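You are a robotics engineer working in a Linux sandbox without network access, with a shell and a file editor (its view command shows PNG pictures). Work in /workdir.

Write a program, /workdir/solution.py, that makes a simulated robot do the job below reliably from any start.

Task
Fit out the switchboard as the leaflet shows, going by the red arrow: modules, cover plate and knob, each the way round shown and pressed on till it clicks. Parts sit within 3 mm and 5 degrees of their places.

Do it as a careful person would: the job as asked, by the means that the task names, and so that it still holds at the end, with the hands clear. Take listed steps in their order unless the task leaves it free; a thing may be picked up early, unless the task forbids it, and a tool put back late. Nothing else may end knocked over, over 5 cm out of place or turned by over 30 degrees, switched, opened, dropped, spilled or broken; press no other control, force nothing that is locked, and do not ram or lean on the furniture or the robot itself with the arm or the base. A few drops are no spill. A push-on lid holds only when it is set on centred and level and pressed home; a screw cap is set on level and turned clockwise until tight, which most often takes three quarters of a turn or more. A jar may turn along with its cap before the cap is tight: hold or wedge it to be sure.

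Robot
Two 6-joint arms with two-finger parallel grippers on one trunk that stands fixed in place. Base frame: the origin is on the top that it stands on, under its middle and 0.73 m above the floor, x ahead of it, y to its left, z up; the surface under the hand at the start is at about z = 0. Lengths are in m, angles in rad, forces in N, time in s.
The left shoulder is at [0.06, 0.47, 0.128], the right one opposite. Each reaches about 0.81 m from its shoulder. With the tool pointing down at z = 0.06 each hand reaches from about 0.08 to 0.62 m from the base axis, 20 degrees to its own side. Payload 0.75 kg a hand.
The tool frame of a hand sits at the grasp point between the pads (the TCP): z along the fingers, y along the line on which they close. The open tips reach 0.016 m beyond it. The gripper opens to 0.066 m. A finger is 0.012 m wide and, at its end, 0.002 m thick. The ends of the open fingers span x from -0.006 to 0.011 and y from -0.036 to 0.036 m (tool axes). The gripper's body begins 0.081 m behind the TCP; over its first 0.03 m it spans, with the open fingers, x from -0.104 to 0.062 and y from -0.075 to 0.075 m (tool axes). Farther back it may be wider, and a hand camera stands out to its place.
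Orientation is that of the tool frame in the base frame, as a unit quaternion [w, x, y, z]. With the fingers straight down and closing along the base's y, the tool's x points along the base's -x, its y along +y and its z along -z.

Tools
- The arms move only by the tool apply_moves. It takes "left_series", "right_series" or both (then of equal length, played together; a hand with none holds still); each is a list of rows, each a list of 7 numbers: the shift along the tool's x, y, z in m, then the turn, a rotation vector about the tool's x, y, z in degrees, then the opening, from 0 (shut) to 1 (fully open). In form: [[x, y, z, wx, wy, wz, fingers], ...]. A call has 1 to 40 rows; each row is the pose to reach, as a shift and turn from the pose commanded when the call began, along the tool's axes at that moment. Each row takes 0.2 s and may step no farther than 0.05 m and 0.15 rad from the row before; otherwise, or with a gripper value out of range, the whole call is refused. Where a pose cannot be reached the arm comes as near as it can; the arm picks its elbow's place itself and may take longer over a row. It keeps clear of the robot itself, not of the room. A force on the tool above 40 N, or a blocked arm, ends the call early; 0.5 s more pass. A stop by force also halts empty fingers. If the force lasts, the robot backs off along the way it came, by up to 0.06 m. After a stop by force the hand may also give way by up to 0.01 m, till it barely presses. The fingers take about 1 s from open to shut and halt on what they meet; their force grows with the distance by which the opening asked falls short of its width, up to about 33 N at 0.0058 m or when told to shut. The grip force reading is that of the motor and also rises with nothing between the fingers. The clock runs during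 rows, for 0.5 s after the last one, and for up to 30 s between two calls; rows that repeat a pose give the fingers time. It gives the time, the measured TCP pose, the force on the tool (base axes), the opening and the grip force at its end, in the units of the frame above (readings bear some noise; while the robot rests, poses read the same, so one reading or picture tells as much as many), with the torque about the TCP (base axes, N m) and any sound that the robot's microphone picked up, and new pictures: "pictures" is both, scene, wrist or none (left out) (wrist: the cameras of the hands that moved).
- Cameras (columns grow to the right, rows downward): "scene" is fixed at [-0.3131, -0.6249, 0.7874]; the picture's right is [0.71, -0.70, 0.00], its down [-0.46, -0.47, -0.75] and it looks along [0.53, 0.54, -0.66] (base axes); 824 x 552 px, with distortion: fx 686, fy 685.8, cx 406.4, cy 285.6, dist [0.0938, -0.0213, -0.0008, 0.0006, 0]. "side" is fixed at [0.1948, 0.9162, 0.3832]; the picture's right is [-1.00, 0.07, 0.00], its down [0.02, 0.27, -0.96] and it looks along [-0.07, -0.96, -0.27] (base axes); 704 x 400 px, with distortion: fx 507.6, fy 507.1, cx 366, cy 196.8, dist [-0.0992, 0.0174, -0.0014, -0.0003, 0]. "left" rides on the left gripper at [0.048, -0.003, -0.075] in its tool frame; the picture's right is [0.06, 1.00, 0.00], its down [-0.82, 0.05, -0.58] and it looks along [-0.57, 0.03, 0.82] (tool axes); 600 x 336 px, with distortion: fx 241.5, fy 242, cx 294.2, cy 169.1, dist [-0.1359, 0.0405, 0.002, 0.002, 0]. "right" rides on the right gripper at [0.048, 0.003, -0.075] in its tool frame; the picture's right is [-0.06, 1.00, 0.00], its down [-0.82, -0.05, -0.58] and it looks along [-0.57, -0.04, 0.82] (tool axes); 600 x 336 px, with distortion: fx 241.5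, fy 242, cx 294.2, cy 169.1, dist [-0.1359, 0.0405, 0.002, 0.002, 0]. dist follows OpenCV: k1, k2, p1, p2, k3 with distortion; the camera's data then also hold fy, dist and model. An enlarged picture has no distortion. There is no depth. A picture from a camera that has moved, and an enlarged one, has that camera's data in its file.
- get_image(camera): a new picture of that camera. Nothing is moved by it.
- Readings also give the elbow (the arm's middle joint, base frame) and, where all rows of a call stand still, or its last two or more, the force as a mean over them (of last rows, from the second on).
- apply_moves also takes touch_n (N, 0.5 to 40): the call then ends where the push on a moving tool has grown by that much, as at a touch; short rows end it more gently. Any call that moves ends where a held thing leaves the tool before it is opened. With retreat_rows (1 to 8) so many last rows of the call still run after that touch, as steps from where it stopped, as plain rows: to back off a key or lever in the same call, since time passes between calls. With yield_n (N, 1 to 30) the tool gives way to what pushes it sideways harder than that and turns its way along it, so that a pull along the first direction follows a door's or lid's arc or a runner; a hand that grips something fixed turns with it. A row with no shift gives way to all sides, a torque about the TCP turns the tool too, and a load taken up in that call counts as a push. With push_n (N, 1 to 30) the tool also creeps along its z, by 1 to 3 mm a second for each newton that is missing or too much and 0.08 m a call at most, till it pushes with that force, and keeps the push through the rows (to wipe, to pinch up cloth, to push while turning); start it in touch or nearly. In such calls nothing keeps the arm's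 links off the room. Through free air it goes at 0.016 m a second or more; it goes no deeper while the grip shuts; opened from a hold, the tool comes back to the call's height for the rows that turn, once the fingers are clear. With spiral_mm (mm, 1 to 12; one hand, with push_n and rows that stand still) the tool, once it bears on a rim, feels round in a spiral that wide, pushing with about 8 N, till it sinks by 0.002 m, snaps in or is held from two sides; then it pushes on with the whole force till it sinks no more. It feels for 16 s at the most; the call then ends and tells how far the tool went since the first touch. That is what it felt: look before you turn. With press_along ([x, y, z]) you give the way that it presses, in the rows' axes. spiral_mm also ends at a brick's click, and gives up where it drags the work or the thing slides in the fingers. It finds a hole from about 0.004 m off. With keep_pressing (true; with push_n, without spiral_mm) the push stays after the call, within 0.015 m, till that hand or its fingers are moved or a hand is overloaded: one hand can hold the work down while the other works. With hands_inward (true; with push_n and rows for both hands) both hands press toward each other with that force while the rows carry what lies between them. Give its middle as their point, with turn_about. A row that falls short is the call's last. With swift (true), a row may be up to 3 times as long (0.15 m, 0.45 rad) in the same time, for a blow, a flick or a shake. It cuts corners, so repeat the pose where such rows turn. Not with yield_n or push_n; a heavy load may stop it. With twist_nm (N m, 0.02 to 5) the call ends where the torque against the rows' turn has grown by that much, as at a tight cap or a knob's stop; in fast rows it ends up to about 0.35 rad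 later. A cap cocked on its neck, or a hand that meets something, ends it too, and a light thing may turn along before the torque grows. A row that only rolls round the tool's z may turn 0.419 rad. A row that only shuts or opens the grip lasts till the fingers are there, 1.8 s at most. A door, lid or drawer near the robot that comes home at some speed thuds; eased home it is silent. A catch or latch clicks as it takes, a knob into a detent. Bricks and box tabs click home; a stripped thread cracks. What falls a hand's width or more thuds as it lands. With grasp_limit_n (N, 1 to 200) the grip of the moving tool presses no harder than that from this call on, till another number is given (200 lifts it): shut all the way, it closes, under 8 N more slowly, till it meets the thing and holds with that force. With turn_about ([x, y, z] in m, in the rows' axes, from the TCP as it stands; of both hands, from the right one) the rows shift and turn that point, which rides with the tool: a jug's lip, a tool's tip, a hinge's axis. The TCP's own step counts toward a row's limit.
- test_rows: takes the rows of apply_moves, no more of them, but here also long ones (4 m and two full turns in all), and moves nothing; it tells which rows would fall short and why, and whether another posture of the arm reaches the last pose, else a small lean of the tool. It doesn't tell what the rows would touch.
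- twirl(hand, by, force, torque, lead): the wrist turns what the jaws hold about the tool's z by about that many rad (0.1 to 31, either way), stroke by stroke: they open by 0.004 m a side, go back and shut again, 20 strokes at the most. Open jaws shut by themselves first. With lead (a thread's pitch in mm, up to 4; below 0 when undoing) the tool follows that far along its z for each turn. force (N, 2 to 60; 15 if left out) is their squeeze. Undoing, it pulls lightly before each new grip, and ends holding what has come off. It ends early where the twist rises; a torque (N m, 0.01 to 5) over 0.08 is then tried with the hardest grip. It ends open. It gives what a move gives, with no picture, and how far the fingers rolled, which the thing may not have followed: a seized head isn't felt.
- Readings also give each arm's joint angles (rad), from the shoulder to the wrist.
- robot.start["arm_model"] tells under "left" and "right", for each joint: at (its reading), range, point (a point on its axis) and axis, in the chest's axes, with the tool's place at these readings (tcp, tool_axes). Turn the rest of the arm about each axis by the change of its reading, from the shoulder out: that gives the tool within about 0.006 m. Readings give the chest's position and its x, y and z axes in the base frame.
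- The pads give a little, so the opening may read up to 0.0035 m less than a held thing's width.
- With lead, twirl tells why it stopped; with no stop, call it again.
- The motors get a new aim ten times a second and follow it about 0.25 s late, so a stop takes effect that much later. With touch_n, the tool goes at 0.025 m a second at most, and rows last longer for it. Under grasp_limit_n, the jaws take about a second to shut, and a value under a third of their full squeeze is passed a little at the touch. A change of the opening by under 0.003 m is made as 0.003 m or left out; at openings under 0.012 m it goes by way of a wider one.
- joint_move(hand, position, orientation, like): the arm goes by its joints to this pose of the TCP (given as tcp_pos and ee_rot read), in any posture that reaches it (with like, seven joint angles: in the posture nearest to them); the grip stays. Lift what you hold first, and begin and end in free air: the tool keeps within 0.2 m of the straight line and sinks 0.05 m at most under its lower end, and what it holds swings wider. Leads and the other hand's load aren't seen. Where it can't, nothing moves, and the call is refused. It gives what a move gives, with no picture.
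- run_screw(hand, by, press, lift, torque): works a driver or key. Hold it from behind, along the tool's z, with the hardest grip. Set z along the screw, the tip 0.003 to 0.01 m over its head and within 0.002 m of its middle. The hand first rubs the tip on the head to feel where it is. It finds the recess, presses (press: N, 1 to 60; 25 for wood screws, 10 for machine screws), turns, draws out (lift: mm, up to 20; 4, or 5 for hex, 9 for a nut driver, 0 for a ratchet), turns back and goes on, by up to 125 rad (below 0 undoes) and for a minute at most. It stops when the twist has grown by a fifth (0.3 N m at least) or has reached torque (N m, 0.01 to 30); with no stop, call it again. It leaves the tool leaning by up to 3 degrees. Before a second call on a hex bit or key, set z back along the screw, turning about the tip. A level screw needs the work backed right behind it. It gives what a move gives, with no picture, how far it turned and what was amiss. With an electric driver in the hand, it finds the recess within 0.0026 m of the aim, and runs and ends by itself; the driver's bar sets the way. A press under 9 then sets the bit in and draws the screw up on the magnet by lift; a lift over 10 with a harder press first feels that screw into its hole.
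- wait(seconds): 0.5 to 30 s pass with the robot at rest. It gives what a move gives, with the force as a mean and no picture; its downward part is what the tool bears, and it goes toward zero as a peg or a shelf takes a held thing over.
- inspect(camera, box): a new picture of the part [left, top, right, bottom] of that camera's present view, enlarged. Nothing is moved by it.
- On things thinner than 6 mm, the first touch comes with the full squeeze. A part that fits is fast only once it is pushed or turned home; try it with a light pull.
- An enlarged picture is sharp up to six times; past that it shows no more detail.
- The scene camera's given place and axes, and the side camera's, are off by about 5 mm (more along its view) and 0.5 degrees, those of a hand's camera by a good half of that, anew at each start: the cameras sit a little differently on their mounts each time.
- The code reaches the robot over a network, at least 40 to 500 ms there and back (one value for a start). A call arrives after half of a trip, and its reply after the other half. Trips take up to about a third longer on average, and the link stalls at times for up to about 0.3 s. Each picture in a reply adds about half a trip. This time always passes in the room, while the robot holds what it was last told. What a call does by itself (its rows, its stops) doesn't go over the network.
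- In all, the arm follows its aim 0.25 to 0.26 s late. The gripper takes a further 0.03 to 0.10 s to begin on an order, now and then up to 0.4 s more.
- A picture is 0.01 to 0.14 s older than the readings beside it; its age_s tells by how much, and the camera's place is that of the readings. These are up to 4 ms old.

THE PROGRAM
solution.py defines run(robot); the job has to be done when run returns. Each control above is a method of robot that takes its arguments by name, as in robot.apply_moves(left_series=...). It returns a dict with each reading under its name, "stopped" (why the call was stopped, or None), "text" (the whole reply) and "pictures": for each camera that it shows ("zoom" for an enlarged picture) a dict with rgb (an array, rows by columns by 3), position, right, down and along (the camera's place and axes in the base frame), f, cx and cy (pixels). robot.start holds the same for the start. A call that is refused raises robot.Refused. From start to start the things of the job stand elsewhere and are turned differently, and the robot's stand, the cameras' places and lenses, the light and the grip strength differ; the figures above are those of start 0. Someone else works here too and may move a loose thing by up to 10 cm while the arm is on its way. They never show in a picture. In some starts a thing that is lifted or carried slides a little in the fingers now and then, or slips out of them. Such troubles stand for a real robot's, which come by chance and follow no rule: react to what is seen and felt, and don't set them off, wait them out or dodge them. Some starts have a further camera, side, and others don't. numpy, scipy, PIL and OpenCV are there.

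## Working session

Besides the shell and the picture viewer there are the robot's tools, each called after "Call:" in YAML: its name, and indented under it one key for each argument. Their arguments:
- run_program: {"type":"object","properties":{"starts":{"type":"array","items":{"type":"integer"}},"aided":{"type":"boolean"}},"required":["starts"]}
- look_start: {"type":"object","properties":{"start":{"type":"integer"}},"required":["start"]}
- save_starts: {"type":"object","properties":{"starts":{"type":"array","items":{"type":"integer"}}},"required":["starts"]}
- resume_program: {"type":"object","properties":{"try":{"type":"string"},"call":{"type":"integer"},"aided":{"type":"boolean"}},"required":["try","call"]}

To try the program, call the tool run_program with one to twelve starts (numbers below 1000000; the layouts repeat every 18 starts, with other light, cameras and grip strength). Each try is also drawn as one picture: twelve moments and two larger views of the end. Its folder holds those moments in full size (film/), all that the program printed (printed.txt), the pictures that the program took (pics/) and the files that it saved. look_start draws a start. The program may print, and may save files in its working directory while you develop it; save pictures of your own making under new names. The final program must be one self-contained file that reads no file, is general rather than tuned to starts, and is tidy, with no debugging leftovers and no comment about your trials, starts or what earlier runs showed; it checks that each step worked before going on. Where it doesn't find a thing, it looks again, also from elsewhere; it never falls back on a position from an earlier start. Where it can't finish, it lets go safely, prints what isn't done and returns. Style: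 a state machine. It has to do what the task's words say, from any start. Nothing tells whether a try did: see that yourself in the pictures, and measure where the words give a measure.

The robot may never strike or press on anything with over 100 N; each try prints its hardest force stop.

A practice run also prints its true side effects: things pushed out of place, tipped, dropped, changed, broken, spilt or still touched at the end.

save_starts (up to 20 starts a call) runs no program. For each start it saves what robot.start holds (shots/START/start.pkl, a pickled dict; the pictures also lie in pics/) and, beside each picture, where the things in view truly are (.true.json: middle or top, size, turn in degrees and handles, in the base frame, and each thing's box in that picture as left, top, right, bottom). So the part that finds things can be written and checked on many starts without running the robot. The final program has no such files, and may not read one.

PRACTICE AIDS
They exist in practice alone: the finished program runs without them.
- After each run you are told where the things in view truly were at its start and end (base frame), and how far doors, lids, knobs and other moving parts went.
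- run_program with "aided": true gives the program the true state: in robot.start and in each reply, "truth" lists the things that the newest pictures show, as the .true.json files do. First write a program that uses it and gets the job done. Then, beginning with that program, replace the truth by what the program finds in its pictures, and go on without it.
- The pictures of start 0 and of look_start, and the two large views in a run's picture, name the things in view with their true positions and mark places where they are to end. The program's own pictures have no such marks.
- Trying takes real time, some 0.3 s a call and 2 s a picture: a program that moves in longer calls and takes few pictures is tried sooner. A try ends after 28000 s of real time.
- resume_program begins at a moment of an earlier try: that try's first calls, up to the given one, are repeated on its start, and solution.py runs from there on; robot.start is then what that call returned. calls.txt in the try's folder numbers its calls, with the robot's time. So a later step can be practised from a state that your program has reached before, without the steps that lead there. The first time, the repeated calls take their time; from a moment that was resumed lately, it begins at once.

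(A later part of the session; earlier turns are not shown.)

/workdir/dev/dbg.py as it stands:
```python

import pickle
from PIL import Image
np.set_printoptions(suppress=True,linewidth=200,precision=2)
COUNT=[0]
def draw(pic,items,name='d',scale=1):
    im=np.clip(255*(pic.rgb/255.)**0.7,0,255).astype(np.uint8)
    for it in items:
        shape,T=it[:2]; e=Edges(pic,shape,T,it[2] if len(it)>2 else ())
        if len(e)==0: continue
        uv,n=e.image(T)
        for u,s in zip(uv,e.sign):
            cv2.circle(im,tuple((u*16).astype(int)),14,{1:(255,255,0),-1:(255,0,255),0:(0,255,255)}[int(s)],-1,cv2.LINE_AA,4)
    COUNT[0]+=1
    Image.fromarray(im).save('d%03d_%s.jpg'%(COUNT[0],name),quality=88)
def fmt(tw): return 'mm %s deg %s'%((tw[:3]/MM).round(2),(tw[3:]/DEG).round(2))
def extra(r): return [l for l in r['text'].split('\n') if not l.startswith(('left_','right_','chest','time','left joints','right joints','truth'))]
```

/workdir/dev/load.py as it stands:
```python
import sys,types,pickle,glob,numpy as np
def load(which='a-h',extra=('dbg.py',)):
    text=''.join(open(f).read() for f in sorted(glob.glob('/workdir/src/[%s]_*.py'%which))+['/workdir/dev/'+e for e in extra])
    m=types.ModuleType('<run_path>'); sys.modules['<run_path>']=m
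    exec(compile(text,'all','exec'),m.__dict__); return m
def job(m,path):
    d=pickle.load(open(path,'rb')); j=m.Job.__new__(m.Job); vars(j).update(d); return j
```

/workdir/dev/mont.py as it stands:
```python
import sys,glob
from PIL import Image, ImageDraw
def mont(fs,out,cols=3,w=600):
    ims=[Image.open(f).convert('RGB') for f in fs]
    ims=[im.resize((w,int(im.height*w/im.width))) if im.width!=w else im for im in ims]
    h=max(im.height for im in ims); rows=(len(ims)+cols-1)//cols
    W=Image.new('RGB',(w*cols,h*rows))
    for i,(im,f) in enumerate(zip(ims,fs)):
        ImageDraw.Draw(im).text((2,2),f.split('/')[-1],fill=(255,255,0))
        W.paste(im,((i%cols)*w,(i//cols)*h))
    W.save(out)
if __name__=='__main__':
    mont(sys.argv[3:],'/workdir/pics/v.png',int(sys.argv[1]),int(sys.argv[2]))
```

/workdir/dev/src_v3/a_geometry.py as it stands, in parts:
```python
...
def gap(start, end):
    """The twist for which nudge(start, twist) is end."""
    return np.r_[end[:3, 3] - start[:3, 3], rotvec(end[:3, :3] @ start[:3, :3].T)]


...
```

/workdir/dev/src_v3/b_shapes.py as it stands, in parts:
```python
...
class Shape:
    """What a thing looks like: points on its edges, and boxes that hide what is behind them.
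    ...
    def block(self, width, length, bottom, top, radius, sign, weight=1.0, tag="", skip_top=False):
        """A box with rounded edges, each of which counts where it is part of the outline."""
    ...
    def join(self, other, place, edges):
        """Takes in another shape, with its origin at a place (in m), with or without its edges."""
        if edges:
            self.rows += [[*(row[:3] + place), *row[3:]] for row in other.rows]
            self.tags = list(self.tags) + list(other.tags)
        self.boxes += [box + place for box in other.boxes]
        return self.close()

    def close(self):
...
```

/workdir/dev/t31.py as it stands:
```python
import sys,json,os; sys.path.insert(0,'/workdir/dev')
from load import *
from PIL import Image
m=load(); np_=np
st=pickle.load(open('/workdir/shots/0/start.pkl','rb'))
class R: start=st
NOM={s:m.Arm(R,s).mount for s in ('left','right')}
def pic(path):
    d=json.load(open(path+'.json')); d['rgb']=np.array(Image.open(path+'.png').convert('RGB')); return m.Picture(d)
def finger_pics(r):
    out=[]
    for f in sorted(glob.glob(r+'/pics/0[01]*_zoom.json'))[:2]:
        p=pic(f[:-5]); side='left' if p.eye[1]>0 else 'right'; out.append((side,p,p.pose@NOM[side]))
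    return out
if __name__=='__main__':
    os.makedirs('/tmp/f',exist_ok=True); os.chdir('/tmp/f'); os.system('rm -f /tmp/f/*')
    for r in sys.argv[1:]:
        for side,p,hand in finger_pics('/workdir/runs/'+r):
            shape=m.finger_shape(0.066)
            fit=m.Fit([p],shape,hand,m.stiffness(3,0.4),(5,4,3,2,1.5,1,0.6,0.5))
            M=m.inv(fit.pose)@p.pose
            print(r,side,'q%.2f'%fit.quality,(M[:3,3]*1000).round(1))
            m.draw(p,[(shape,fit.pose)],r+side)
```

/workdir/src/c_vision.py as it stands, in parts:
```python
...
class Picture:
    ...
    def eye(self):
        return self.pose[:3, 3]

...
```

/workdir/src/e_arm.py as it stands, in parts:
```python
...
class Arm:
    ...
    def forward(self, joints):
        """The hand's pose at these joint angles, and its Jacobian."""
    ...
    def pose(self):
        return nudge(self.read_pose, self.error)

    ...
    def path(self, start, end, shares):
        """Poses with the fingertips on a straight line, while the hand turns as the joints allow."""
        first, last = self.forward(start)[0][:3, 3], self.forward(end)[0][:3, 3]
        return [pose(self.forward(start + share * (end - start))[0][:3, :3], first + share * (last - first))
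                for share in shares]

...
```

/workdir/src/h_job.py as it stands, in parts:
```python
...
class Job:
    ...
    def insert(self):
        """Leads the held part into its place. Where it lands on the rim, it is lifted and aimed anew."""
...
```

View /workdir/pics/v.png

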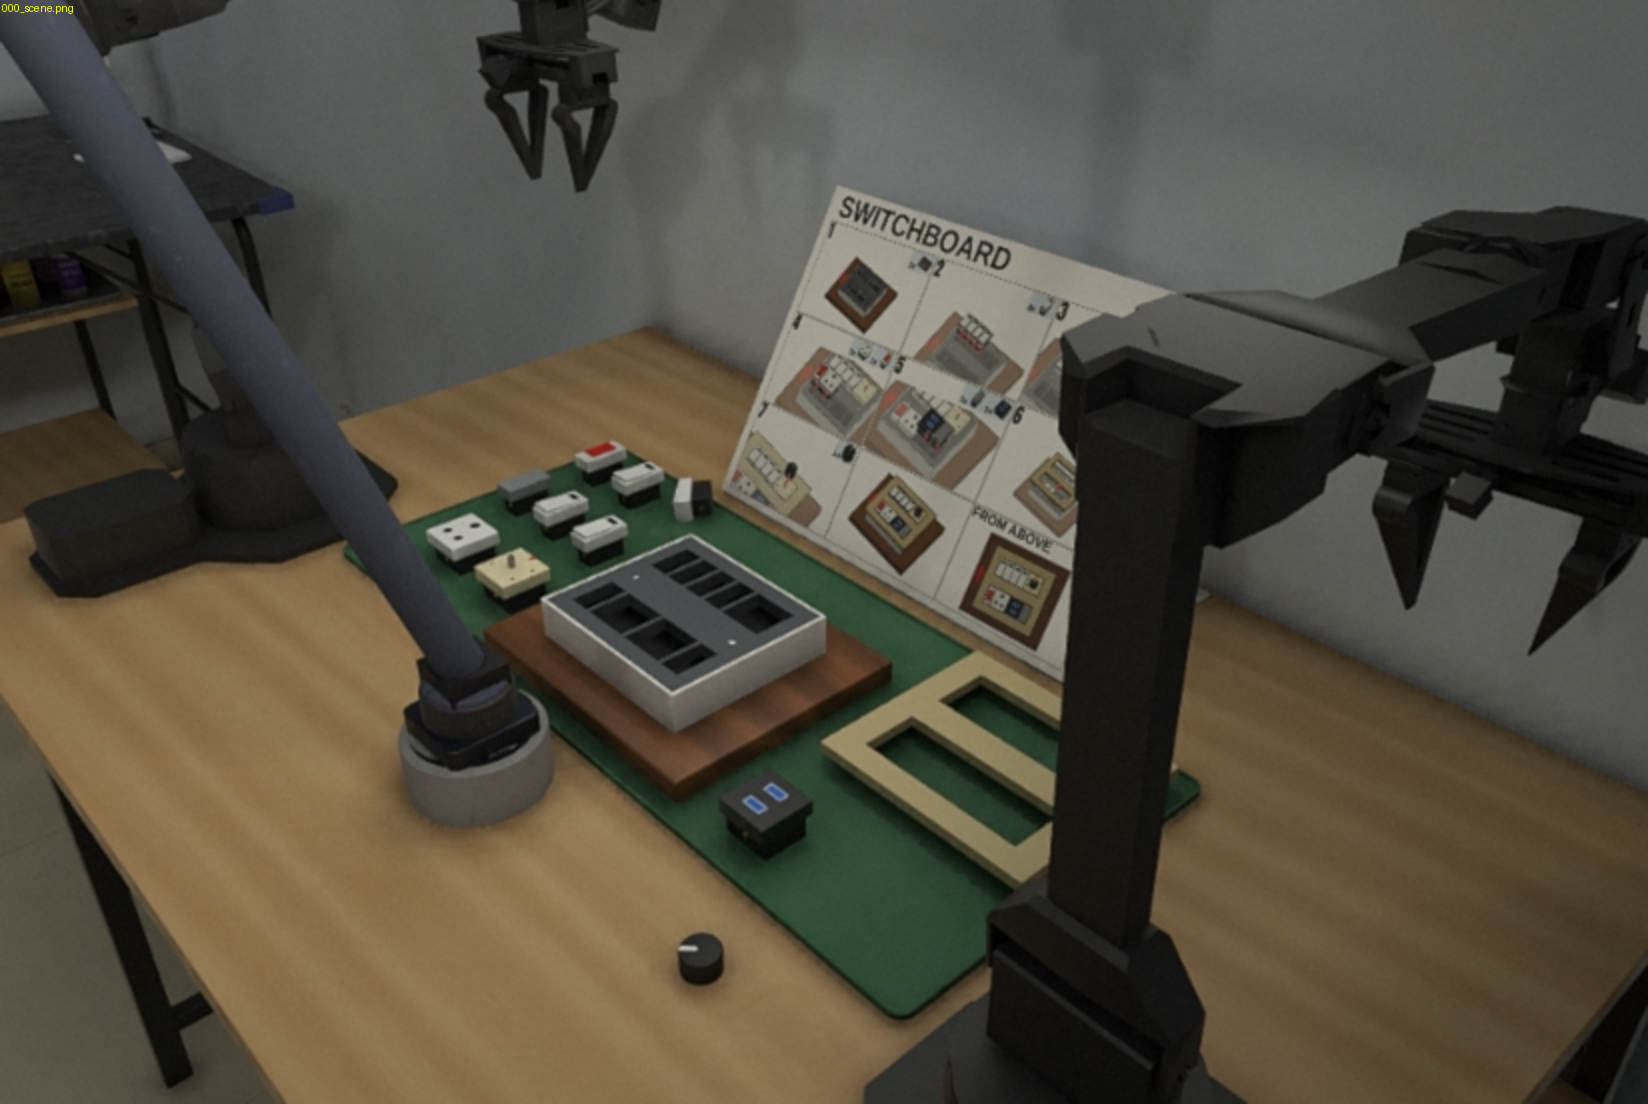

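```bash
cd /workdir; cat > dev/t34.py <<'E'
import sys; sys.path.insert(0,'/workdir/dev')
from load import *
m=load(); globals().update({k:v for k,v in vars(m).items() if not k.startswith('__')})
for f in sorted(glob.glob('/workdir/runs/029_start99/job0[7-9]*.pkl')):
    j=job(m,f); a=j.arms[1]
    print(f[-8:-4],j.state,a.joints.round(2),(a.sag*1000).round(),((a.order-a.joints)*1000).round(),fmt(gap(a.read_pose,a.forward(a.order)[0])))
E
python3 dev/t34.py; grep -l "out of reach, appro" runs/*/trace.txt
```

```text
0702 insert [ 0.83  0.02  2.16  0.06  0.97 -0.71] [ 1. -9.  2. 15. -7. -7.] [  0. -20.  -3.  11.  -5.  -3.] mm [1.16 4.26 6.86] deg [ 1.53 -0.7  -0.18]
0725 press [ 1.31  0.52  1.21  0.07  1.39 -0.23] [ -6. -21.  -5.  22.   0.  -8.] [ -5. -35. -11.  19.   4.  -4.] mm [-0.71  3.31 20.93] deg [ 2.6   0.42 -0.19]
0751 approach [ 1.28  0.23  1.49  0.04  1.38 -0.26] [ -4. -18.  -9.  17.   2.  -5.] [ -8. -27.  -0.  19.  -2.  -7.] mm [-0.76  0.37 12.02] deg [ 1.98  0.53 -0.21]
0769 insert [ 1.83 -0.17  2.43  0.    0.85  0.03] [  2. -11. -10.  23.   3. -15.] [  0. -19. -16.  23.   5. -14.] mm [-5.53  6.01  8.65] deg [1.41 1.39 0.  ]
0774 recover [ 1.57 -0.05  1.83  0.02  1.33  0.78] [ -8. -18.  -8.  23.   2. -15.] [ -9.  -5. -12.  18.   2.  -7.] mm [-0.62  2.87  5.59] deg [ 0.88  0.98 -0.31]
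0796 approach [1.43 0.43 1.05 0.02 1.63 1.47] [ -8. -19.  -2.  19.  -2.  -3.] [-6. -9. -7. 17.  0.  0.] mm [-0.86  0.88  6.68] deg [ 1.04  0.84 -0.25]
0814 approach [-0.03 -0.17  1.77  0.05  1.56  0.01] [ -3.   4. -12.   4.   2.   3.] [ -4.  14. -18.   3.   5.   3.] mm [ 4.25 -0.49  1.18] deg [ 0.18  0.04 -0.34]
0850 approach [-0.26 -0.27  2.74  1.16  0.49  1.41] [ -24.  -53.   -1. -110.   34.  108.] [ -35.  -83.    4. -157.   51.  151.] mm [-10.21  -5.46  10.85] deg [-0.34  0.72 -0.51]
0872 insert [ 0.13 -0.02  2.25  0.05  0.93 -0.69] [ -15. -181. -189.  -61.  398.   85.] [ -12. -179. -197.  -65.  404.   89.] mm [ -7.64 -16.11 104.85] deg [-3.42  1.27 -3.7 ]
0928 press [1.19 0.33 1.51 0.07 1.23 1.74] [ -42.    8. -323.   13.  351.   39.] [ -41.    1. -337.    8.  356.   43.] mm [17.25 -0.89 99.71] deg [-0.88  1.17 -3.42]
runs/016_start6/trace.txt
runs/029_start99/trace.txt
```

```bash
cd /workdir; cat > dev/t35.py <<'E'
import sys; sys.path.insert(0,'/workdir/dev')
from t31 import *
globals().update({k:v for k,v in vars(m).items() if not k.startswith('__')})
os.makedirs('/tmp/f',exist_ok=True); os.chdir('/tmp/f'); os.system('rm -f /tmp/f/*')
def tray(w,l,h):
    s=Shape('tray',6.0); s.block(w,l,0,h,2.0,0); return s.close()
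def back(p,uv,z):
    r=cv2.undistortPoints(np.array([[uv]],float),np.array([[p.focal[0],0,p.centre[0]],[0,p.focal[1],p.centre[1]],[0,0,1]]),p.distortion)[0,0]
    d=p.pose[:3,:3]@np.r_[r,1]; return p.eye+d*(z-p.eye[2])/d[2]
p=pic('/workdir/runs/030_start99/pics/000_scene')
for uv in ((450,511),(603,395),(170,275),(339,399),(445,336)): print(back(p,uv,0.004).round(3))
import re
R='/workdir/runs/029_start33'
fs=sorted(glob.glob(R+'/d19[0-3]*.jpg')); print(fs)
open('/tmp/list','w').write(' '.join(sorted(glob.glob(R+'/d18[89]*.jpg'))+fs))
E
python3 dev/t35.py; python3 dev/mont.py 3 640 $(cat /tmp/list); sed -n '/TROUBLE stopped/,$p' runs/029_start33/trace.txt | grep -v blocked | cut -c1-150 | head -50
```

```text
[ 0.06 -0.35  0.  ]
[ 0.36 -0.35  0.  ]
[0.06 0.35 0.  ]
[ 0.08 -0.11  0.  ]
[ 0.29 -0.11  0.  ]
['/workdir/runs/029_start33/d190_knob.jpg', '/workdir/runs/029_start33/d191_search_knob.jpg', '/workdir/runs/029_start33/d192_knob.jpg', '/workdir/runs/029_start33/d193_knob.jpg']
TROUBLE stopped in row 1 (right hand): the force on the tool passed its limit at 40 N (the readings are from after the stop); the commanded pose is no
   truth [51.0 -328.0 8.0] y65 t0
recover knob call 970 t 1043
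   grip 66.0 65.5
approach knob call 973 t 1047
   plan right 0.1s seat w26/40 z[0.0 0.0 -1.0] x[0.6 -0.8 0.0]
   search 191 knob [48.0 -324.0 0.0] p1 n1 0s 0.90 [48.6 -327.5 14.9] y67 t1
grasp knob call 978 t 1050
   plan right 19.9s seat w26/40 z[0.02 -0.17 -0.98] x[0.1 -1.0 0.2]
   settle [-0.3 1.7 -0.5] [0.0 0.0 3.0]
   see 192 knob q0.91 v1.00 [0.3 0.1 1.2] [-0.0 -0.4 -0.4]
   settle [-0.2 -0.5 -0.7] [-0.0 1.0 4.0]
   see 193 knob q0.91 v1.00 [-0.1 0.2 -0.0] [-0.1 -0.2 -0.4]
   settle [-0.3 0.5 -0.3] [2.0 1.0 4.0]
   grip 0.0 28.9
   see 194 knob q0.76 v0.80 [0.7 -0.6 -1.6] [-2.5 4.4 -2.1]
insert knob call 1081 t 1084
   DROP knob [336.4 -132.5 62.1] y153 t5
TROUBLE test drop ['insert:1752', 'travel:1364', 'go:778']
   truth [-81.0 -267.0 13.0] y25 t87
recover knob call 1085 t 1089
   grip 66.0 65.5
lose knob call 1088 t 1091
   see 195 base q0.78 v0.91 [-9.9 -0.6 0.0] [-0.0 -0.0 0.5]
   see 196 base q0.75 v0.92 [0.3 0.0 0.1] [0.0 0.1 -0.0]
   see 197 base q0.77 v0.89 [2.4 -2.3 -0.0] [-0.7 -0.3 0.1]
   truth [-81.0 -267.0 13.0] y25 t87
   search 197 drum [52.0 -324.0 19.0] p4 n7 1s 
   search 197 drum [65.0 -168.0 19.0] p4 n7 1s 
   search 197 drum [185.0 -168.0 19.0] p4 n7 1s 
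   search 197 drum [65.0 -48.0 19.0] p4 n7 1s 
   search 197 drum [305.0 -168.0 19.0] p4 n7 1s 
   search 197 drum [185.0 -48.0 60.0] p4 n7 1s 
   search 197 drum [305.0 -48.0 19.0] p4 n7 1s 
   search 197 drum [64.0 72.0 19.0] p4 n7 1s 
   search 197 drum [184.0 72.0 60.0] p4 n7 1s 
   search 197 drum [304.0 72.0 19.0] p4 n7 1s 
   search 197 drum [64.0 192.0 19.0] p4 n7 1s 
   search 197 drum [184.0 192.0 19.0] p4 n7 1s 
   search 197 drum [304.0 192.0 19.0] p4 n7 1s 
   search 198 drum [0.0 -240.0 4.0] p1 n2 0s 0.99 [-67.0 -270.5 11.2] y-93 t85
approach knob call 1159 t 1179
   plan right 0.2s bench [364.0 -433.1 13.7] y56 t90 w26/40 z[-0.04 -0.02 -1.0] x[0.4 -0.9 0.0]
   search 199 drum [-70.0 -263.0 -3.0] p1 n3 0s 0.98 [-63.3 -269.7 13.2] y-73 t85 | 0.98 [-63.3 -269.7 13.2] y-96 t85
grasp knob call 1164 t 1182
   plan right 0.8s bench [364.0 -433.1 13.7] y102 t90 w26/40 z[-0.01 -0.0 -1.0] x[0.4 -0.9 -0.0]
   settle [-0.8 0.5 -0.6] [-4.0 5.0 -1.0]
   see 200 drum q0.96 v1.00 [-1.0 0.6 1.0] [0.2 -0.0 -0.2]
   settle [1.6 -0.1 0.5] [1.0 0.0 2.0]
   see 201 drum q0.97 v1.00 [0.0 0.5 0.1] [0.1 -0.1 -0.3]
```

View /workdir/pics/v.png

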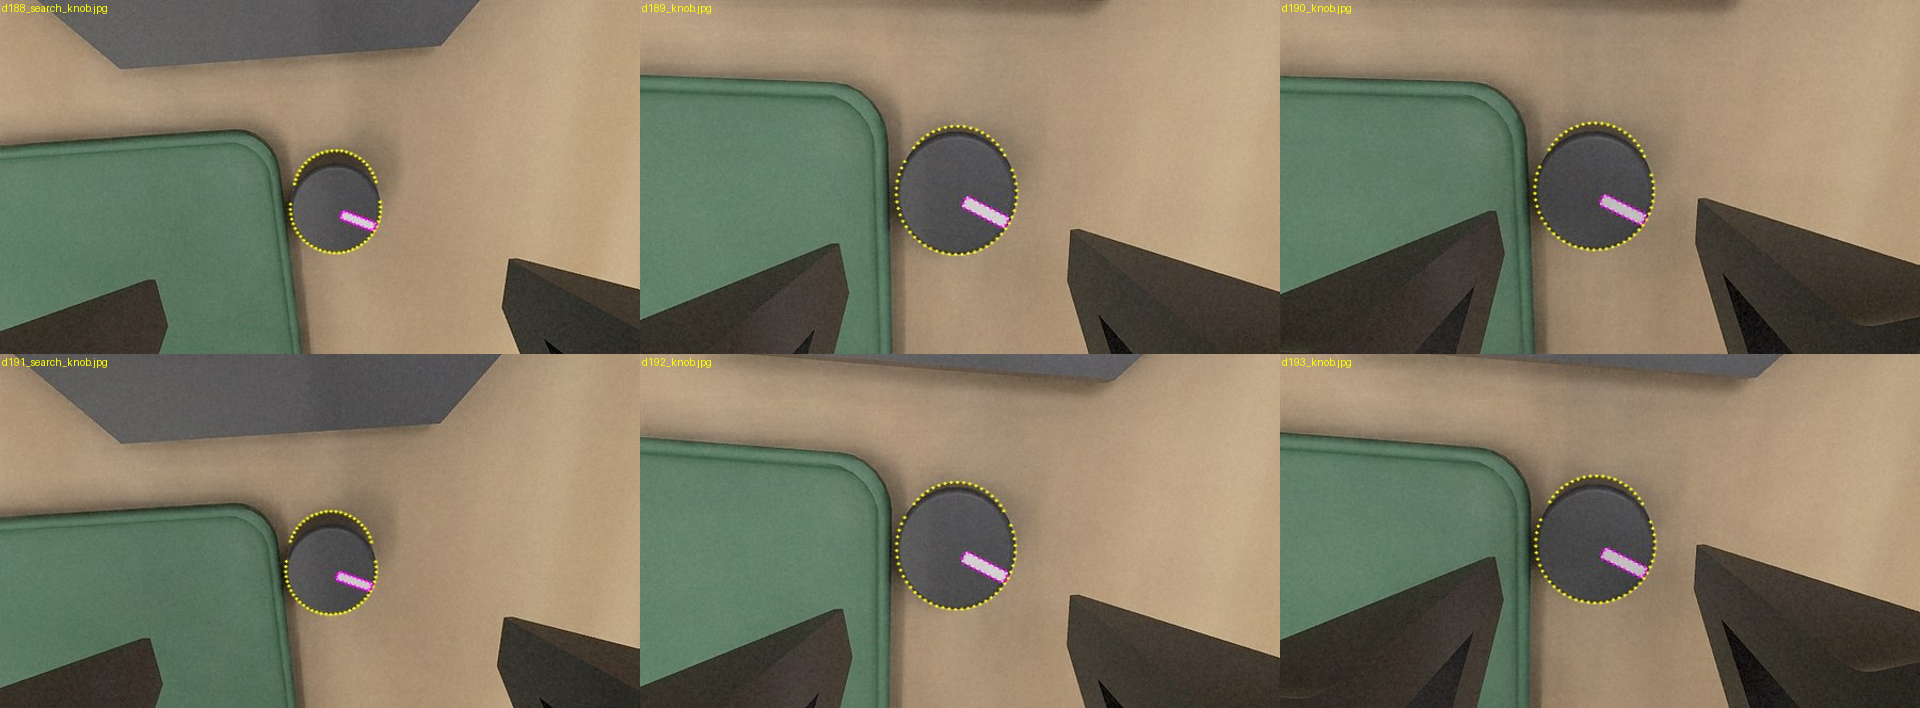

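```bash
cd /workdir; wc -l src/*; cat src/e_arm.py
```

```text
  105 src/a_geometry.py
  109 src/b_shapes.py
  252 src/c_vision.py
  141 src/d_parts.py
  259 src/e_arm.py
  149 src/f_search.py
  214 src/g_plan.py
  665 src/h_job.py
 1894 total


# --------------------------------------------------------------------- arm

JOINTS = [0, 1, 3, 4, 5, 6]
TIP = shift(3 * MM, 0, 16.5 * MM)
DOWN = np.diag([-1.0, 1.0, -1.0])
FULL_WIDTH = 66 * MM
JOINT_STIFFNESS = np.array([54.0, 330, 285, 12.5, 46, 12.5])
RUN_UP = np.array([0.02, 0, 0, -0.044, 0, 0.03])


class Trouble(Exception):
    """A step did not go as planned."""


class BaseLost(Trouble):
    """The base is not where it was."""


class Listener:
    """The robot's controls, with a count of the sounds that their replies tell of."""

    def __init__(self, robot):
        self.robot, self.start, self.heard = robot, robot.start, Counter()

    def __getattr__(self, name):
        def control(**arguments):
            reply = getattr(self.robot, name)(**arguments)
            for line in reply["text"].splitlines():
                if line.startswith("heard"):
                    self.heard.update(re.findall("[a-z]+", line))
            return reply
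        return control

    @property
    def clicks(self):
        return self.heard["snap"]

    @property
    def pops(self):
        return self.heard["pop"]


class Arm:
    """One arm with its camera. Poses are those of the point between the fingertips, in the tool's axes.

    The joints rest beside their order by a sag and by their friction, and the hand lies beside its
    reading by an error. Both are learnt on the way.
    """

    def __init__(self, robot, side):
        self.robot, self.side = robot, side
        model = robot.start["arm_model"][side]
        chest = pose(np.transpose(robot.start["chest axes"]), robot.start["chest position"])
        self.zero = np.array(model["at"])[JOINTS]
        self.limits = np.array(model["range"])[JOINTS]
        self.pivots = move(chest, model["point"])[JOINTS]
        self.axes = unit(np.array(model["axis"])[JOINTS]) @ chest[:3, :3].T
        self.zero_pose = chest @ pose(Rotation.from_matrix(np.transpose(model["tool_axes"])).as_matrix(),
                                      model["tcp"]) @ TIP
        self.error, self.sag = np.zeros(6), np.zeros(6)
        self.take(robot.start)
        self.order = self.joints
        self.opening = self.width
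        self.lens = Picture(robot.start["pictures"][side])
        self.mount = inv(self.lens.pose) @ self.read_pose

    def forward(self, joints):
        """The hand's pose at these joint angles, and its Jacobian."""
        T, axes, pivots = np.eye(4), [], []
        for axis, pivot, angle in zip(self.axes, self.pivots, joints - self.zero):
            axes.append(T[:3, :3] @ axis)
            pivots.append(move(T, pivot))
            turn = rot(axis * angle)
            T = T @ pose(turn, pivot - turn @ pivot)
        T = T @ self.zero_pose
        return T, np.r_[np.cross(axes, T[:3, 3] - pivots).T, np.transpose(axes)]

    def solve(self, T, joints):
        for _ in range(40):
            here, jacobian = self.forward(joints)
            miss = gap(here, T)
            if np.abs(miss).max() < 1e-6:
                return joints
            step = np.linalg.solve(jacobian.T @ jacobian + 1e-7 * np.eye(6), jacobian.T @ miss)
            joints = joints + step * min(1, 0.5 / np.abs(step).max())
        return None

    def posture(self, T, spare=0.0):
        """The joint angles that bring the hand to a pose, elbow up and with an angle to spare; else None."""
        axes, (shoulder, elbow, wrist) = self.axes, self.pivots[[1, 2, 4]]
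        motion = nudge(T, -self.error) @ inv(self.zero_pose)
        target, upper, fore = move(motion, wrist) - shoulder, elbow - shoulder, wrist - elbow
        cosine = (target @ target - upper @ upper - fore @ fore) / (2 * norm(upper) * norm(fore))
        if abs(cosine) > np.cos(0.2 + spare):
            return None
        swing = angle_about(axes[0], wrist - shoulder, target)
        bend = np.arccos(cosine) - angle_about(axes[2], upper, fore)
        pitch = angle_about(axes[1], upper + rot(axes[2] * bend) @ fore, rot(axes[0] * -swing) @ target)
        rest = (rot(axes[0] * swing) @ rot(axes[1] * (pitch + bend))).T @ motion[:3, :3]
        nod = np.arccos(np.clip(axes[3] @ rest @ axes[5], -1, 1)) - angle_about(axes[4], axes[3], axes[5])
        twist = angle_about(axes[3], rot(axes[4] * nod) @ axes[5], rest @ axes[5])
        roll = angle_about(axes[5], axes[4], (rot(axes[3] * twist) @ rot(axes[4] * nod)).T @ rest @ axes[4])
        joints = wrap(self.zero + (swing, pitch, bend, twist, nod, roll))
        inside = (joints > self.limits[:, 0] + 0.06 + spare) & (joints < self.limits[:, 1] - 0.06 - spare)
        return joints if inside.all() and joints[4] > 0.25 + spare and abs(joints[3]) < 1.7 - spare else None

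    def take(self, reply):
        """Keeps the readings of a reply."""
        def reading(name):
            return reply[f"{self.side}_{name}"]
        turn = Rotation.from_quat(np.roll(reading("ee_rot"), -1)).as_matrix()
        self.read_pose = pose(turn, reading("tcp_pos")) @ TIP
        self.joints = self.solve(self.read_pose, np.array(reading("joint angles"))[JOINTS])
        self.width = reading("width")
        self.force = np.array(reply.get(f"{self.side}_mean force") or reading("ft_force"))
        self.reply = reply

    @property
    def pose(self):
        return nudge(self.read_pose, self.error)

    def friction(self, joints):
        """How far each joint trails its order on the move."""
        reach = norm((self.forward(joints)[0][:3, 3] - self.pivots[0])[:2])
        return np.array([2.7, 2 + 19 * reach, 6, 4, 3, 3]) * 1e-3

    def reach(self, T):
        joints = self.posture(T)
        if joints is None:
            raise Trouble("a pose is out of reach")
        return joints

    def path(self, start, end, shares):
        """Poses with the fingertips on a straight line, while the hand turns as the joints allow."""
        first, last = self.forward(start)[0][:3, 3], self.forward(end)[0][:3, 3]
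        return [pose(self.forward(start + share * (end - start))[0][:3, :3], first + share * (last - first))
                for share in shares]

    def rows(self, path):
        origin, rows = TIP @ inv(self.forward(self.order)[0]), []
        for T in path:
            step = origin @ T @ inv(TIP)
            rows.append([*step[:3, 3].tolist(), *np.degrees(rotvec(step[:3, :3])).tolist(),
                         float(np.clip(self.opening / FULL_WIDTH, 0, 1))])
        return {f"{self.side}_series": rows}

    def drive(self, order, speed=0.2, rest=1):
        """Brings the order to these joint angles."""
        start = self.order
        sketch = self.path(start, order, np.linspace(0, 1, 9))
        travel, turning = (8 * max(norm(gap(a, b)[part]) for a, b in zip(sketch, sketch[1:]))
                           for part in (slice(3), slice(3, 6)))
        count = int(1.25 * max(travel / (0.2 * speed), turning / 0.135, (travel + 0.02 * turning) / 0.045)) + 1
        shares = np.arange(1, count + 1) / count
        shares = np.r_[shares - 0.25 * np.sin(2 * np.pi * shares) / (2 * np.pi), np.ones(rest)]
        for at in range(0, len(shares), 30):
            part = shares[at:at + 30]
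            path = self.path(start, order, part)
            self.take(self.robot.apply_moves(**self.rows(path)))
            if self.reply["stopped"]:
                self.order = self.joints
                raise Trouble(self.reply["stopped"])
            self.order = self.solve(path[-1], start + part[-1] * (order - start))

    def go(self, T, speed=0.2, rest=1, learn=True):
        """A move through free air; without learn it may end in a touch."""
        joints, before = self.reach(T), self.joints
        friction = self.friction(joints)
        self.drive(joints + self.sag + friction * np.tanh((joints - before) / 0.002), speed, rest)
        if learn:
            travel, lag = self.joints - before, self.order - self.joints
            self.sag = np.where(np.abs(travel) > 0.003, 0.3 * self.sag + 0.7 * (lag - friction * np.sign(travel)),
                                np.clip(self.sag, lag - 1.3 * friction, lag + 1.3 * friction))

    def settle(self, T, tolerance, speed=0.05):
        """Goes to a pose, and corrects a few times until the fingertips are that near to it."""
        for _ in range(4):
            self.go(T, speed)
            if norm(gap(self.pose, T)[:3]) < tolerance:
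                break

    def lead(self, T):
        """The joints at a pose, and by how much their friction holds them back as the hand comes down to it."""
        joints = self.reach(T)
        way = np.where(RUN_UP == 0, np.sign(joints - self.reach(moved(T, 0.02 * EZ))), np.sign(RUN_UP))
        return joints, self.friction(joints) * way

    def descend(self, T, learn=0.0):
        """Comes straight down to a pose. Each joint takes the same run-up each time, so the move repeats."""
        joints, drag = self.lead(T)
        top = self.reach(moved(T, 34 * MM * EZ)) + self.sag
        self.drive(top + np.where(RUN_UP == 0, -drag, drag), 0.08, 0)
        self.drive(top - drag - RUN_UP, 0.1, 0)
        self.drive(self.reach(moved(T, 24 * MM * EZ)) + self.sag + drag, 0.03, 0)
        self.drive(joints + self.sag + drag, 0.03)
        self.sag = self.sag + learn * (joints - self.joints)

    def sink(self, T):
        """Goes on down to a pose, after descend."""
        joints, drag = self.lead(T)
        self.drive(joints + self.sag + drag, 0.02)

    def push(self, T, force):
        """Leans straight down on a pose with about that force."""
        joints, drag = self.lead(T)
        torques = -force * self.forward(joints)[1][2]
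        self.drive(joints + self.sag + drag * (RUN_UP == 0) + torques / JOINT_STIFFNESS, 0.02, 2)

    def lift(self, height, speed=0.1):
        self.go(moved(self.pose, height * EZ), speed)

    def grip(self, opening):
        self.opening = opening
        self.drive(self.order)

    def clears_robot(self, poses):
        """Whether the robot lets the hand go through these poses."""
        joints = [self.order] + [self.posture(T) for T in poses]
        if any(posture is None for posture in joints):
            return False
        path = [T for a, b in zip(joints, joints[1:]) for T in self.path(a, b, (0.25, 0.5, 0.75, 1))]
        return "fall short" not in self.robot.test_rows(**self.rows(path))["text"]

    def look(self, points, at_fingers=False):
        """A picture from the hand, enlarged to just hold these points."""
        self.lens.pose = self.pose @ inv(self.mount)
        picture = enlarge(self.robot, self.side, self.lens, points)
        if not at_fingers:
            hide_fingers(picture, self.pose, self.width)
        return picture

    def find_mount(self):
        """Finds where the open fingers lie before the camera."""
        shape = finger_shape(self.width)
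        picture = self.look(move(self.pose, shape.point), at_fingers=True)
        offsets = np.array(list(itertools.product((0, 4, -4, 8, -8), (0, 5, -5), (0, 6, -6, 12, -12)))) * MM
        fit = best_fit(Fit([picture], shape, moved(self.pose, picture.pose[:3, :3] @ offset), stiffness(5, 0.4),
                           (4, 3, 2, 1.5, 1, 0.6, 0.5)) for offset in offsets)
        if fit.quality > 0.85:
            self.mount = inv(picture.pose) @ fit.pose
        return fit.quality > 0.85


def enlarge(robot, camera, lens, points):
    """An enlarged picture that holds these points; lens is a whole picture from the camera's present pose."""
    uv = np.clip(lens.project(points), 0, lens.size)
    span = np.clip((np.ptp(uv, axis=0) / lens.size).max(), 1 / 7, 1) * lens.size
    corner = np.clip((uv.min(axis=0) + uv.max(axis=0) - span) / 2, 0, lens.size - span)
    reply = robot.inspect(camera=camera, box=[int(v) for v in (*corner, *(corner + span))])
    picture = Picture(reply["pictures"]["zoom"])
    picture.pose = lens.pose
    return picture


def around(T, half):
    """The corners of a box about a pose; its half sizes are in mm."""
    return move(T, np.array(list(itertools.product((-1, 1), repeat=3))) * half * MM)
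```

```bash
cd /workdir; cat src/g_plan.py
```

```text
# ---------------------------------------------------------------- planning

@dataclass(eq=False)
class Part:
    """A loose part.

    It is plain if it is a knob whose mark has not been located, and perched if it has fallen on the base or
    against it. tries counts the goes at taking it since it was last held, refusals those with no way to take it.
    """
    kind: str
    pose: np.ndarray
    plain: bool = False
    perched: bool = False
    tries: int = 0
    refusals: int = 0

    @property
    def shape(self):
        return SHAPES["drum" if self.plain else self.kind]

    @property
    def middle(self):
        return move(self.pose, self.shape.middle)

    @property
    def ground(self):
        return move(self.pose, self.shape.point)[:, 2].min()


@dataclass
class Move:
    """How to take a part (held is its pose in the hand) and where to bring it: to its seat or to the bench."""
    held: np.ndarray
    width: float
    opening: float
    goal: np.ndarray
    seats: bool


def box(T, low, high):
    """An obstacle; its corners are in mm."""
    return inv(T), np.multiply(low, MM), np.multiply(high, MM)


def part_box(part):
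    return box(part.pose, part.shape.low / MM, part.shape.high / MM)


SPARE = 0.08
BENCH = ((0.3, -0.03), (0.24, 0), (0.36, 0.04), (0.28, 0.09))
SLACKS = ((0, 5, 10), (0, 12), (0, 10))
MAST = [box(np.eye(4), (-45, -45, 0), (45, 45, 42)), box(np.eye(4), (-32, -32, 0), (32, 32, 85)),
        box(shift(z=0.07) @ spin(EY, -11 * DEG), (-20, -20, 0), (20, 20, 600))]


@functools.lru_cache(64)
def hand_points(opening):
    """Points all over the fingers and the gripper."""
    half, points = opening / 2 / MM, []
    for height in (0, 5, 10, 16, 22, 30, 40, 50, 60, 72, 85):
        back, front, inner, outer = (np.interp(height, (0, 22, 50, 60), ends) for ends in (
            (-5, -13, -24, -35), (5, 10, 16, 28), (0, 2, 5, 6), (3, 12, 25, 42)))
        points += [(x, side * (half + y), -height)
                   for x in np.linspace(back, front, 3) for y in (inner, outer) for side in (-1, 1)]
    for height, back, front, side in ((97, -107, 59, 75), (127, -107, 59, 75), (165, -60, 50, 50), (220, -45, 45, 45)):
        points += [(x, y, -height) for x in np.linspace(back, front, 9) for y in np.linspace(-side, side, 8)]
    points += [(x, y, -80) for x in (30, 62) for y in (-20, 0, 20)]
    return np.array(points) * MM


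def distances(points, obstacles):
    """How far each point is from the nearest obstacle."""
    nearest = np.full(len(points), np.inf)
    for back, low, high in obstacles:
        local = move(back, points)
        outside = local - np.minimum(np.maximum(local, low), high)
        nearest = np.minimum(nearest, np.sqrt(dots(outside, outside)))
    return nearest


def room(hand, opening, obstacles, ground):
    """How clear the hand stays, in shares of what it may be off; that grows away from the fingertips."""
    points = hand_points(round(opening, 3))
    world = move(hand, points)
    distance = np.minimum(distances(world, obstacles), world[:, 2] - ground - 8 * MM * (points[:, 2] < -25 * MM))
    return float((distance / (3 * MM + 0.06 * np.sqrt(dots(points, points)))).min())


def pinches(kind):
    """The axis, middle and width (mm) of each way to pinch a part, and whether it can be seated so."""
    if kind == "plate":
        return [(EY, (x, 0, z), 26.8, z == -5 and abs(x) < 20) for x in (0, 14, -14, 28, -28) for z in (-5, -3)]
    if kind == "knob":
        return [(rot(EZ * angle * DEG) @ EY, (0, 0, -8.5), 26.8, True) for angle in range(0, 180, 30)] + [
            (EZ, (0, 0, -8), 16, False)]
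    width, _, height = (SHAPES[kind].high - SHAPES[kind].low) / MM
    return [(EY, (0, 0, -HEAD / 2), LENGTH, True), (EX, (0, 0, -HEAD / 2), width, False),
            (EY, (0, 0, -HEAD - 0.7 * BODY), 35.9, False), (EX, (0, 0, -HEAD - 0.7 * BODY), width - 4, False),
            (EZ, (12 * (kind == "regulator"), 0, -15), height - SHAFT * (kind == "regulator"), False)]


def grips(part):
    """The hand's pose, the width, the fitness for seating and a cost of each grip on a part."""
    depths = (0,) if part.kind in ("plate", "knob") else (4.5, 0) if upright(part.pose) else (1.5, -3)
    head = (inv(part.pose), *part.shape.boxes[0])
    for (axis, middle, width, seats), side in itertools.product(pinches(part.kind), (1, -1)):
        closing = side * part.pose[:3, :3] @ axis
        if abs(closing[2]) > 0.72:
            continue
        down = unit(closing * closing[2] - EZ)
        frame = pose(np.column_stack([np.cross(closing, down), closing, down]),
                     move(part.pose, np.multiply(middle, MM)))
        for depth, lean in itertools.product(depths, (0, 10, -10, 20, -20, 30, -30, 37, -37, 44, -44, 50, -50)):
            hand = frame @ spin(EY, lean * DEG) @ shift(z=depth * MM)
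            if middle[2] < -HEAD - BODY / 2 and room(hand, width * MM, [head], -1) < 0.6:
                continue
            straight = hand[:3, 2] @ part.pose[:3, 2] < -np.cos(23 * DEG)
            yield (hand, width * MM, seats and straight and depth == depths[0] and not part.plain,
                   abs(lean) / 25 + 3 * abs(closing[2]) + abs(middle[0]) / 5 + 2 * (depth != depths[0]) + (not seats))


def rests(kind, grip, moves):
    """The attitudes in which a gripped part may be laid down, if it then takes so many moves to stand it upright."""
    if moves != 1:
        return [spin(EX, moves * np.pi / 2)]
    if kind == "knob":
        return [spin(grip.held[int(abs(grip.held[1, 2]) < 0.5), :3], angle * DEG) for angle in (90, -90)]
    return [spin(axis, way * angle * DEG) for axis, angle in ((EY, 83), (EX, 76)) for way in (1, -1)]


class Planner:
    """Finds the best way to seat a part or, failing that, to lay it on the bench so that it can be seated later.

    The bench is the free table in front of the arm.
    """

    def __init__(self, arm, seats, obstacles, table):
        self.arm, self.seats, self.obstacles, self.table = arm, seats, obstacles, table
        self.onward = {}

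    def options(self, part, least):
        """The grips that the arm can make with room to spare, best first, as moves without a goal."""
        options = []
        for hand, width, seating, cost in grips(part):
            joints = self.arm.posture(hand, SPARE)
            for play in (14, 8) if joints is not None and room(hand, width, [], self.table) > least else ():
                opening = min(width + play * MM, FULL_WIDTH)
                clear = room(hand, opening, self.obstacles, self.table)
                if clear > least:
                    options.append((cost + abs(joints[5]) / 4 - 5 * min(clear, 1.5) + 3 * (play < 14),
                                    Move(inv(hand) @ part.pose, width, opening, None, seating)))
                    if clear > 1:
                        break
        return [option for _, option in sorted(options, key=lambda option: option[0])]

    def places(self, part):
        """The places on the bench at which there is room for a part."""
        shoulder = self.arm.pivots[0]
        places = np.array([(shoulder[0] + x, shoulder[1] + np.sign(shoulder[1]) * y, self.table) for x, y in BENCH])
        clear = distances(places, self.obstacles)
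        return places[clear >= min(clear.max(), part.shape.reach + 20 * MM)]

    def bench(self, part, grip, rest, slack, later):
        """A pose on the bench, slack degrees short of a rest, that is so many later moves from upright; or None."""
        turned = plumbed(rest @ inv(grip.held), slack * DEG) @ grip.held
        if room(resting(part.shape, turned, np.zeros(3)) @ inv(grip.held), grip.opening, [], 0) < 0.9:
            return None
        for place, yaw in itertools.product(self.places(part), range(0, 360, 30)):
            goal, settled = (resting(part.shape, spin(EZ, yaw * DEG) @ T, place) for T in (turned, rest))
            hand = goal @ inv(grip.held)
            joints = self.arm.posture(hand, SPARE)
            if joints is not None and abs(joints[5]) < 2.4 and room(
                    hand, grip.opening, self.obstacles, self.table) > 0.9 and (
                    not later or self.leads_on(Part(part.kind, settled), later)):
                return goal
        return None

    def leads_on(self, part, moves):
        """Whether a part on the bench can be stood upright in so many moves."""
        key = part.pose.round(3).tobytes()
        if key not in self.onward:
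            self.onward[key] = self.set_aside(part, self.options(part, 0.9), moves=moves) is not None
        return self.onward[key]

    def set_aside(self, part, grips, allowed=lambda grip: True, moves=3):
        """A move to the bench: upright if that can be, else on the part's side or end, else upside down."""
        for later in range(1 if part.kind == "plate" else moves):
            for slack, grip in itertools.product(SLACKS[later] + (25,) * (part.kind == "knob"), grips):
                for rest in rests(part.kind, grip, later):
                    goal = self.bench(part, grip, rest, slack, later)
                    if goal is not None and allowed(grip):
                        return Move(grip.held, grip.width, grip.opening, goal, False)
        return None

    def lay_down(self, part, grip):
        """A move to the bench with the hand upright, in whatever way the part then comes to lie."""
        goal = resting(part.shape, pose(DOWN) @ grip.held, self.places(part)[0])
        return Move(grip.held, grip.width, grip.opening, goal, False)

    def within_reach(self, hand, most_roll, spare):
        """Whether the arm gets over a pose with that much of its reach to spare, and its wrist rolled no farther."""
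        beyond = moved(hand, 0.07 * EZ + spare * unit((hand[:3, 3] - self.arm.pivots[0]) * (1, 1, 0)))
        postures = [self.arm.posture(T) for T in (hand, beyond)]
        return all(joints is not None and abs(joints[5]) < most_roll for joints in postures)

    def plan(self, part, allowed=lambda grip: True):
        grips = self.options(part, 0.3)
        seats = sorted(self.seats, key=lambda seat: norm(gap(part.pose, seat)[3:]))
        for limits, grip, seat in itertools.product(((2.0, 0.03), (2.0, 0.01), (2.85, 0.01)), grips, seats):
            if grip.seats and self.within_reach(seat @ inv(grip.held), *limits) and allowed(grip):
                return Move(grip.held, grip.width, grip.opening, seat, True)
        return self.set_aside(part, grips, allowed)
```

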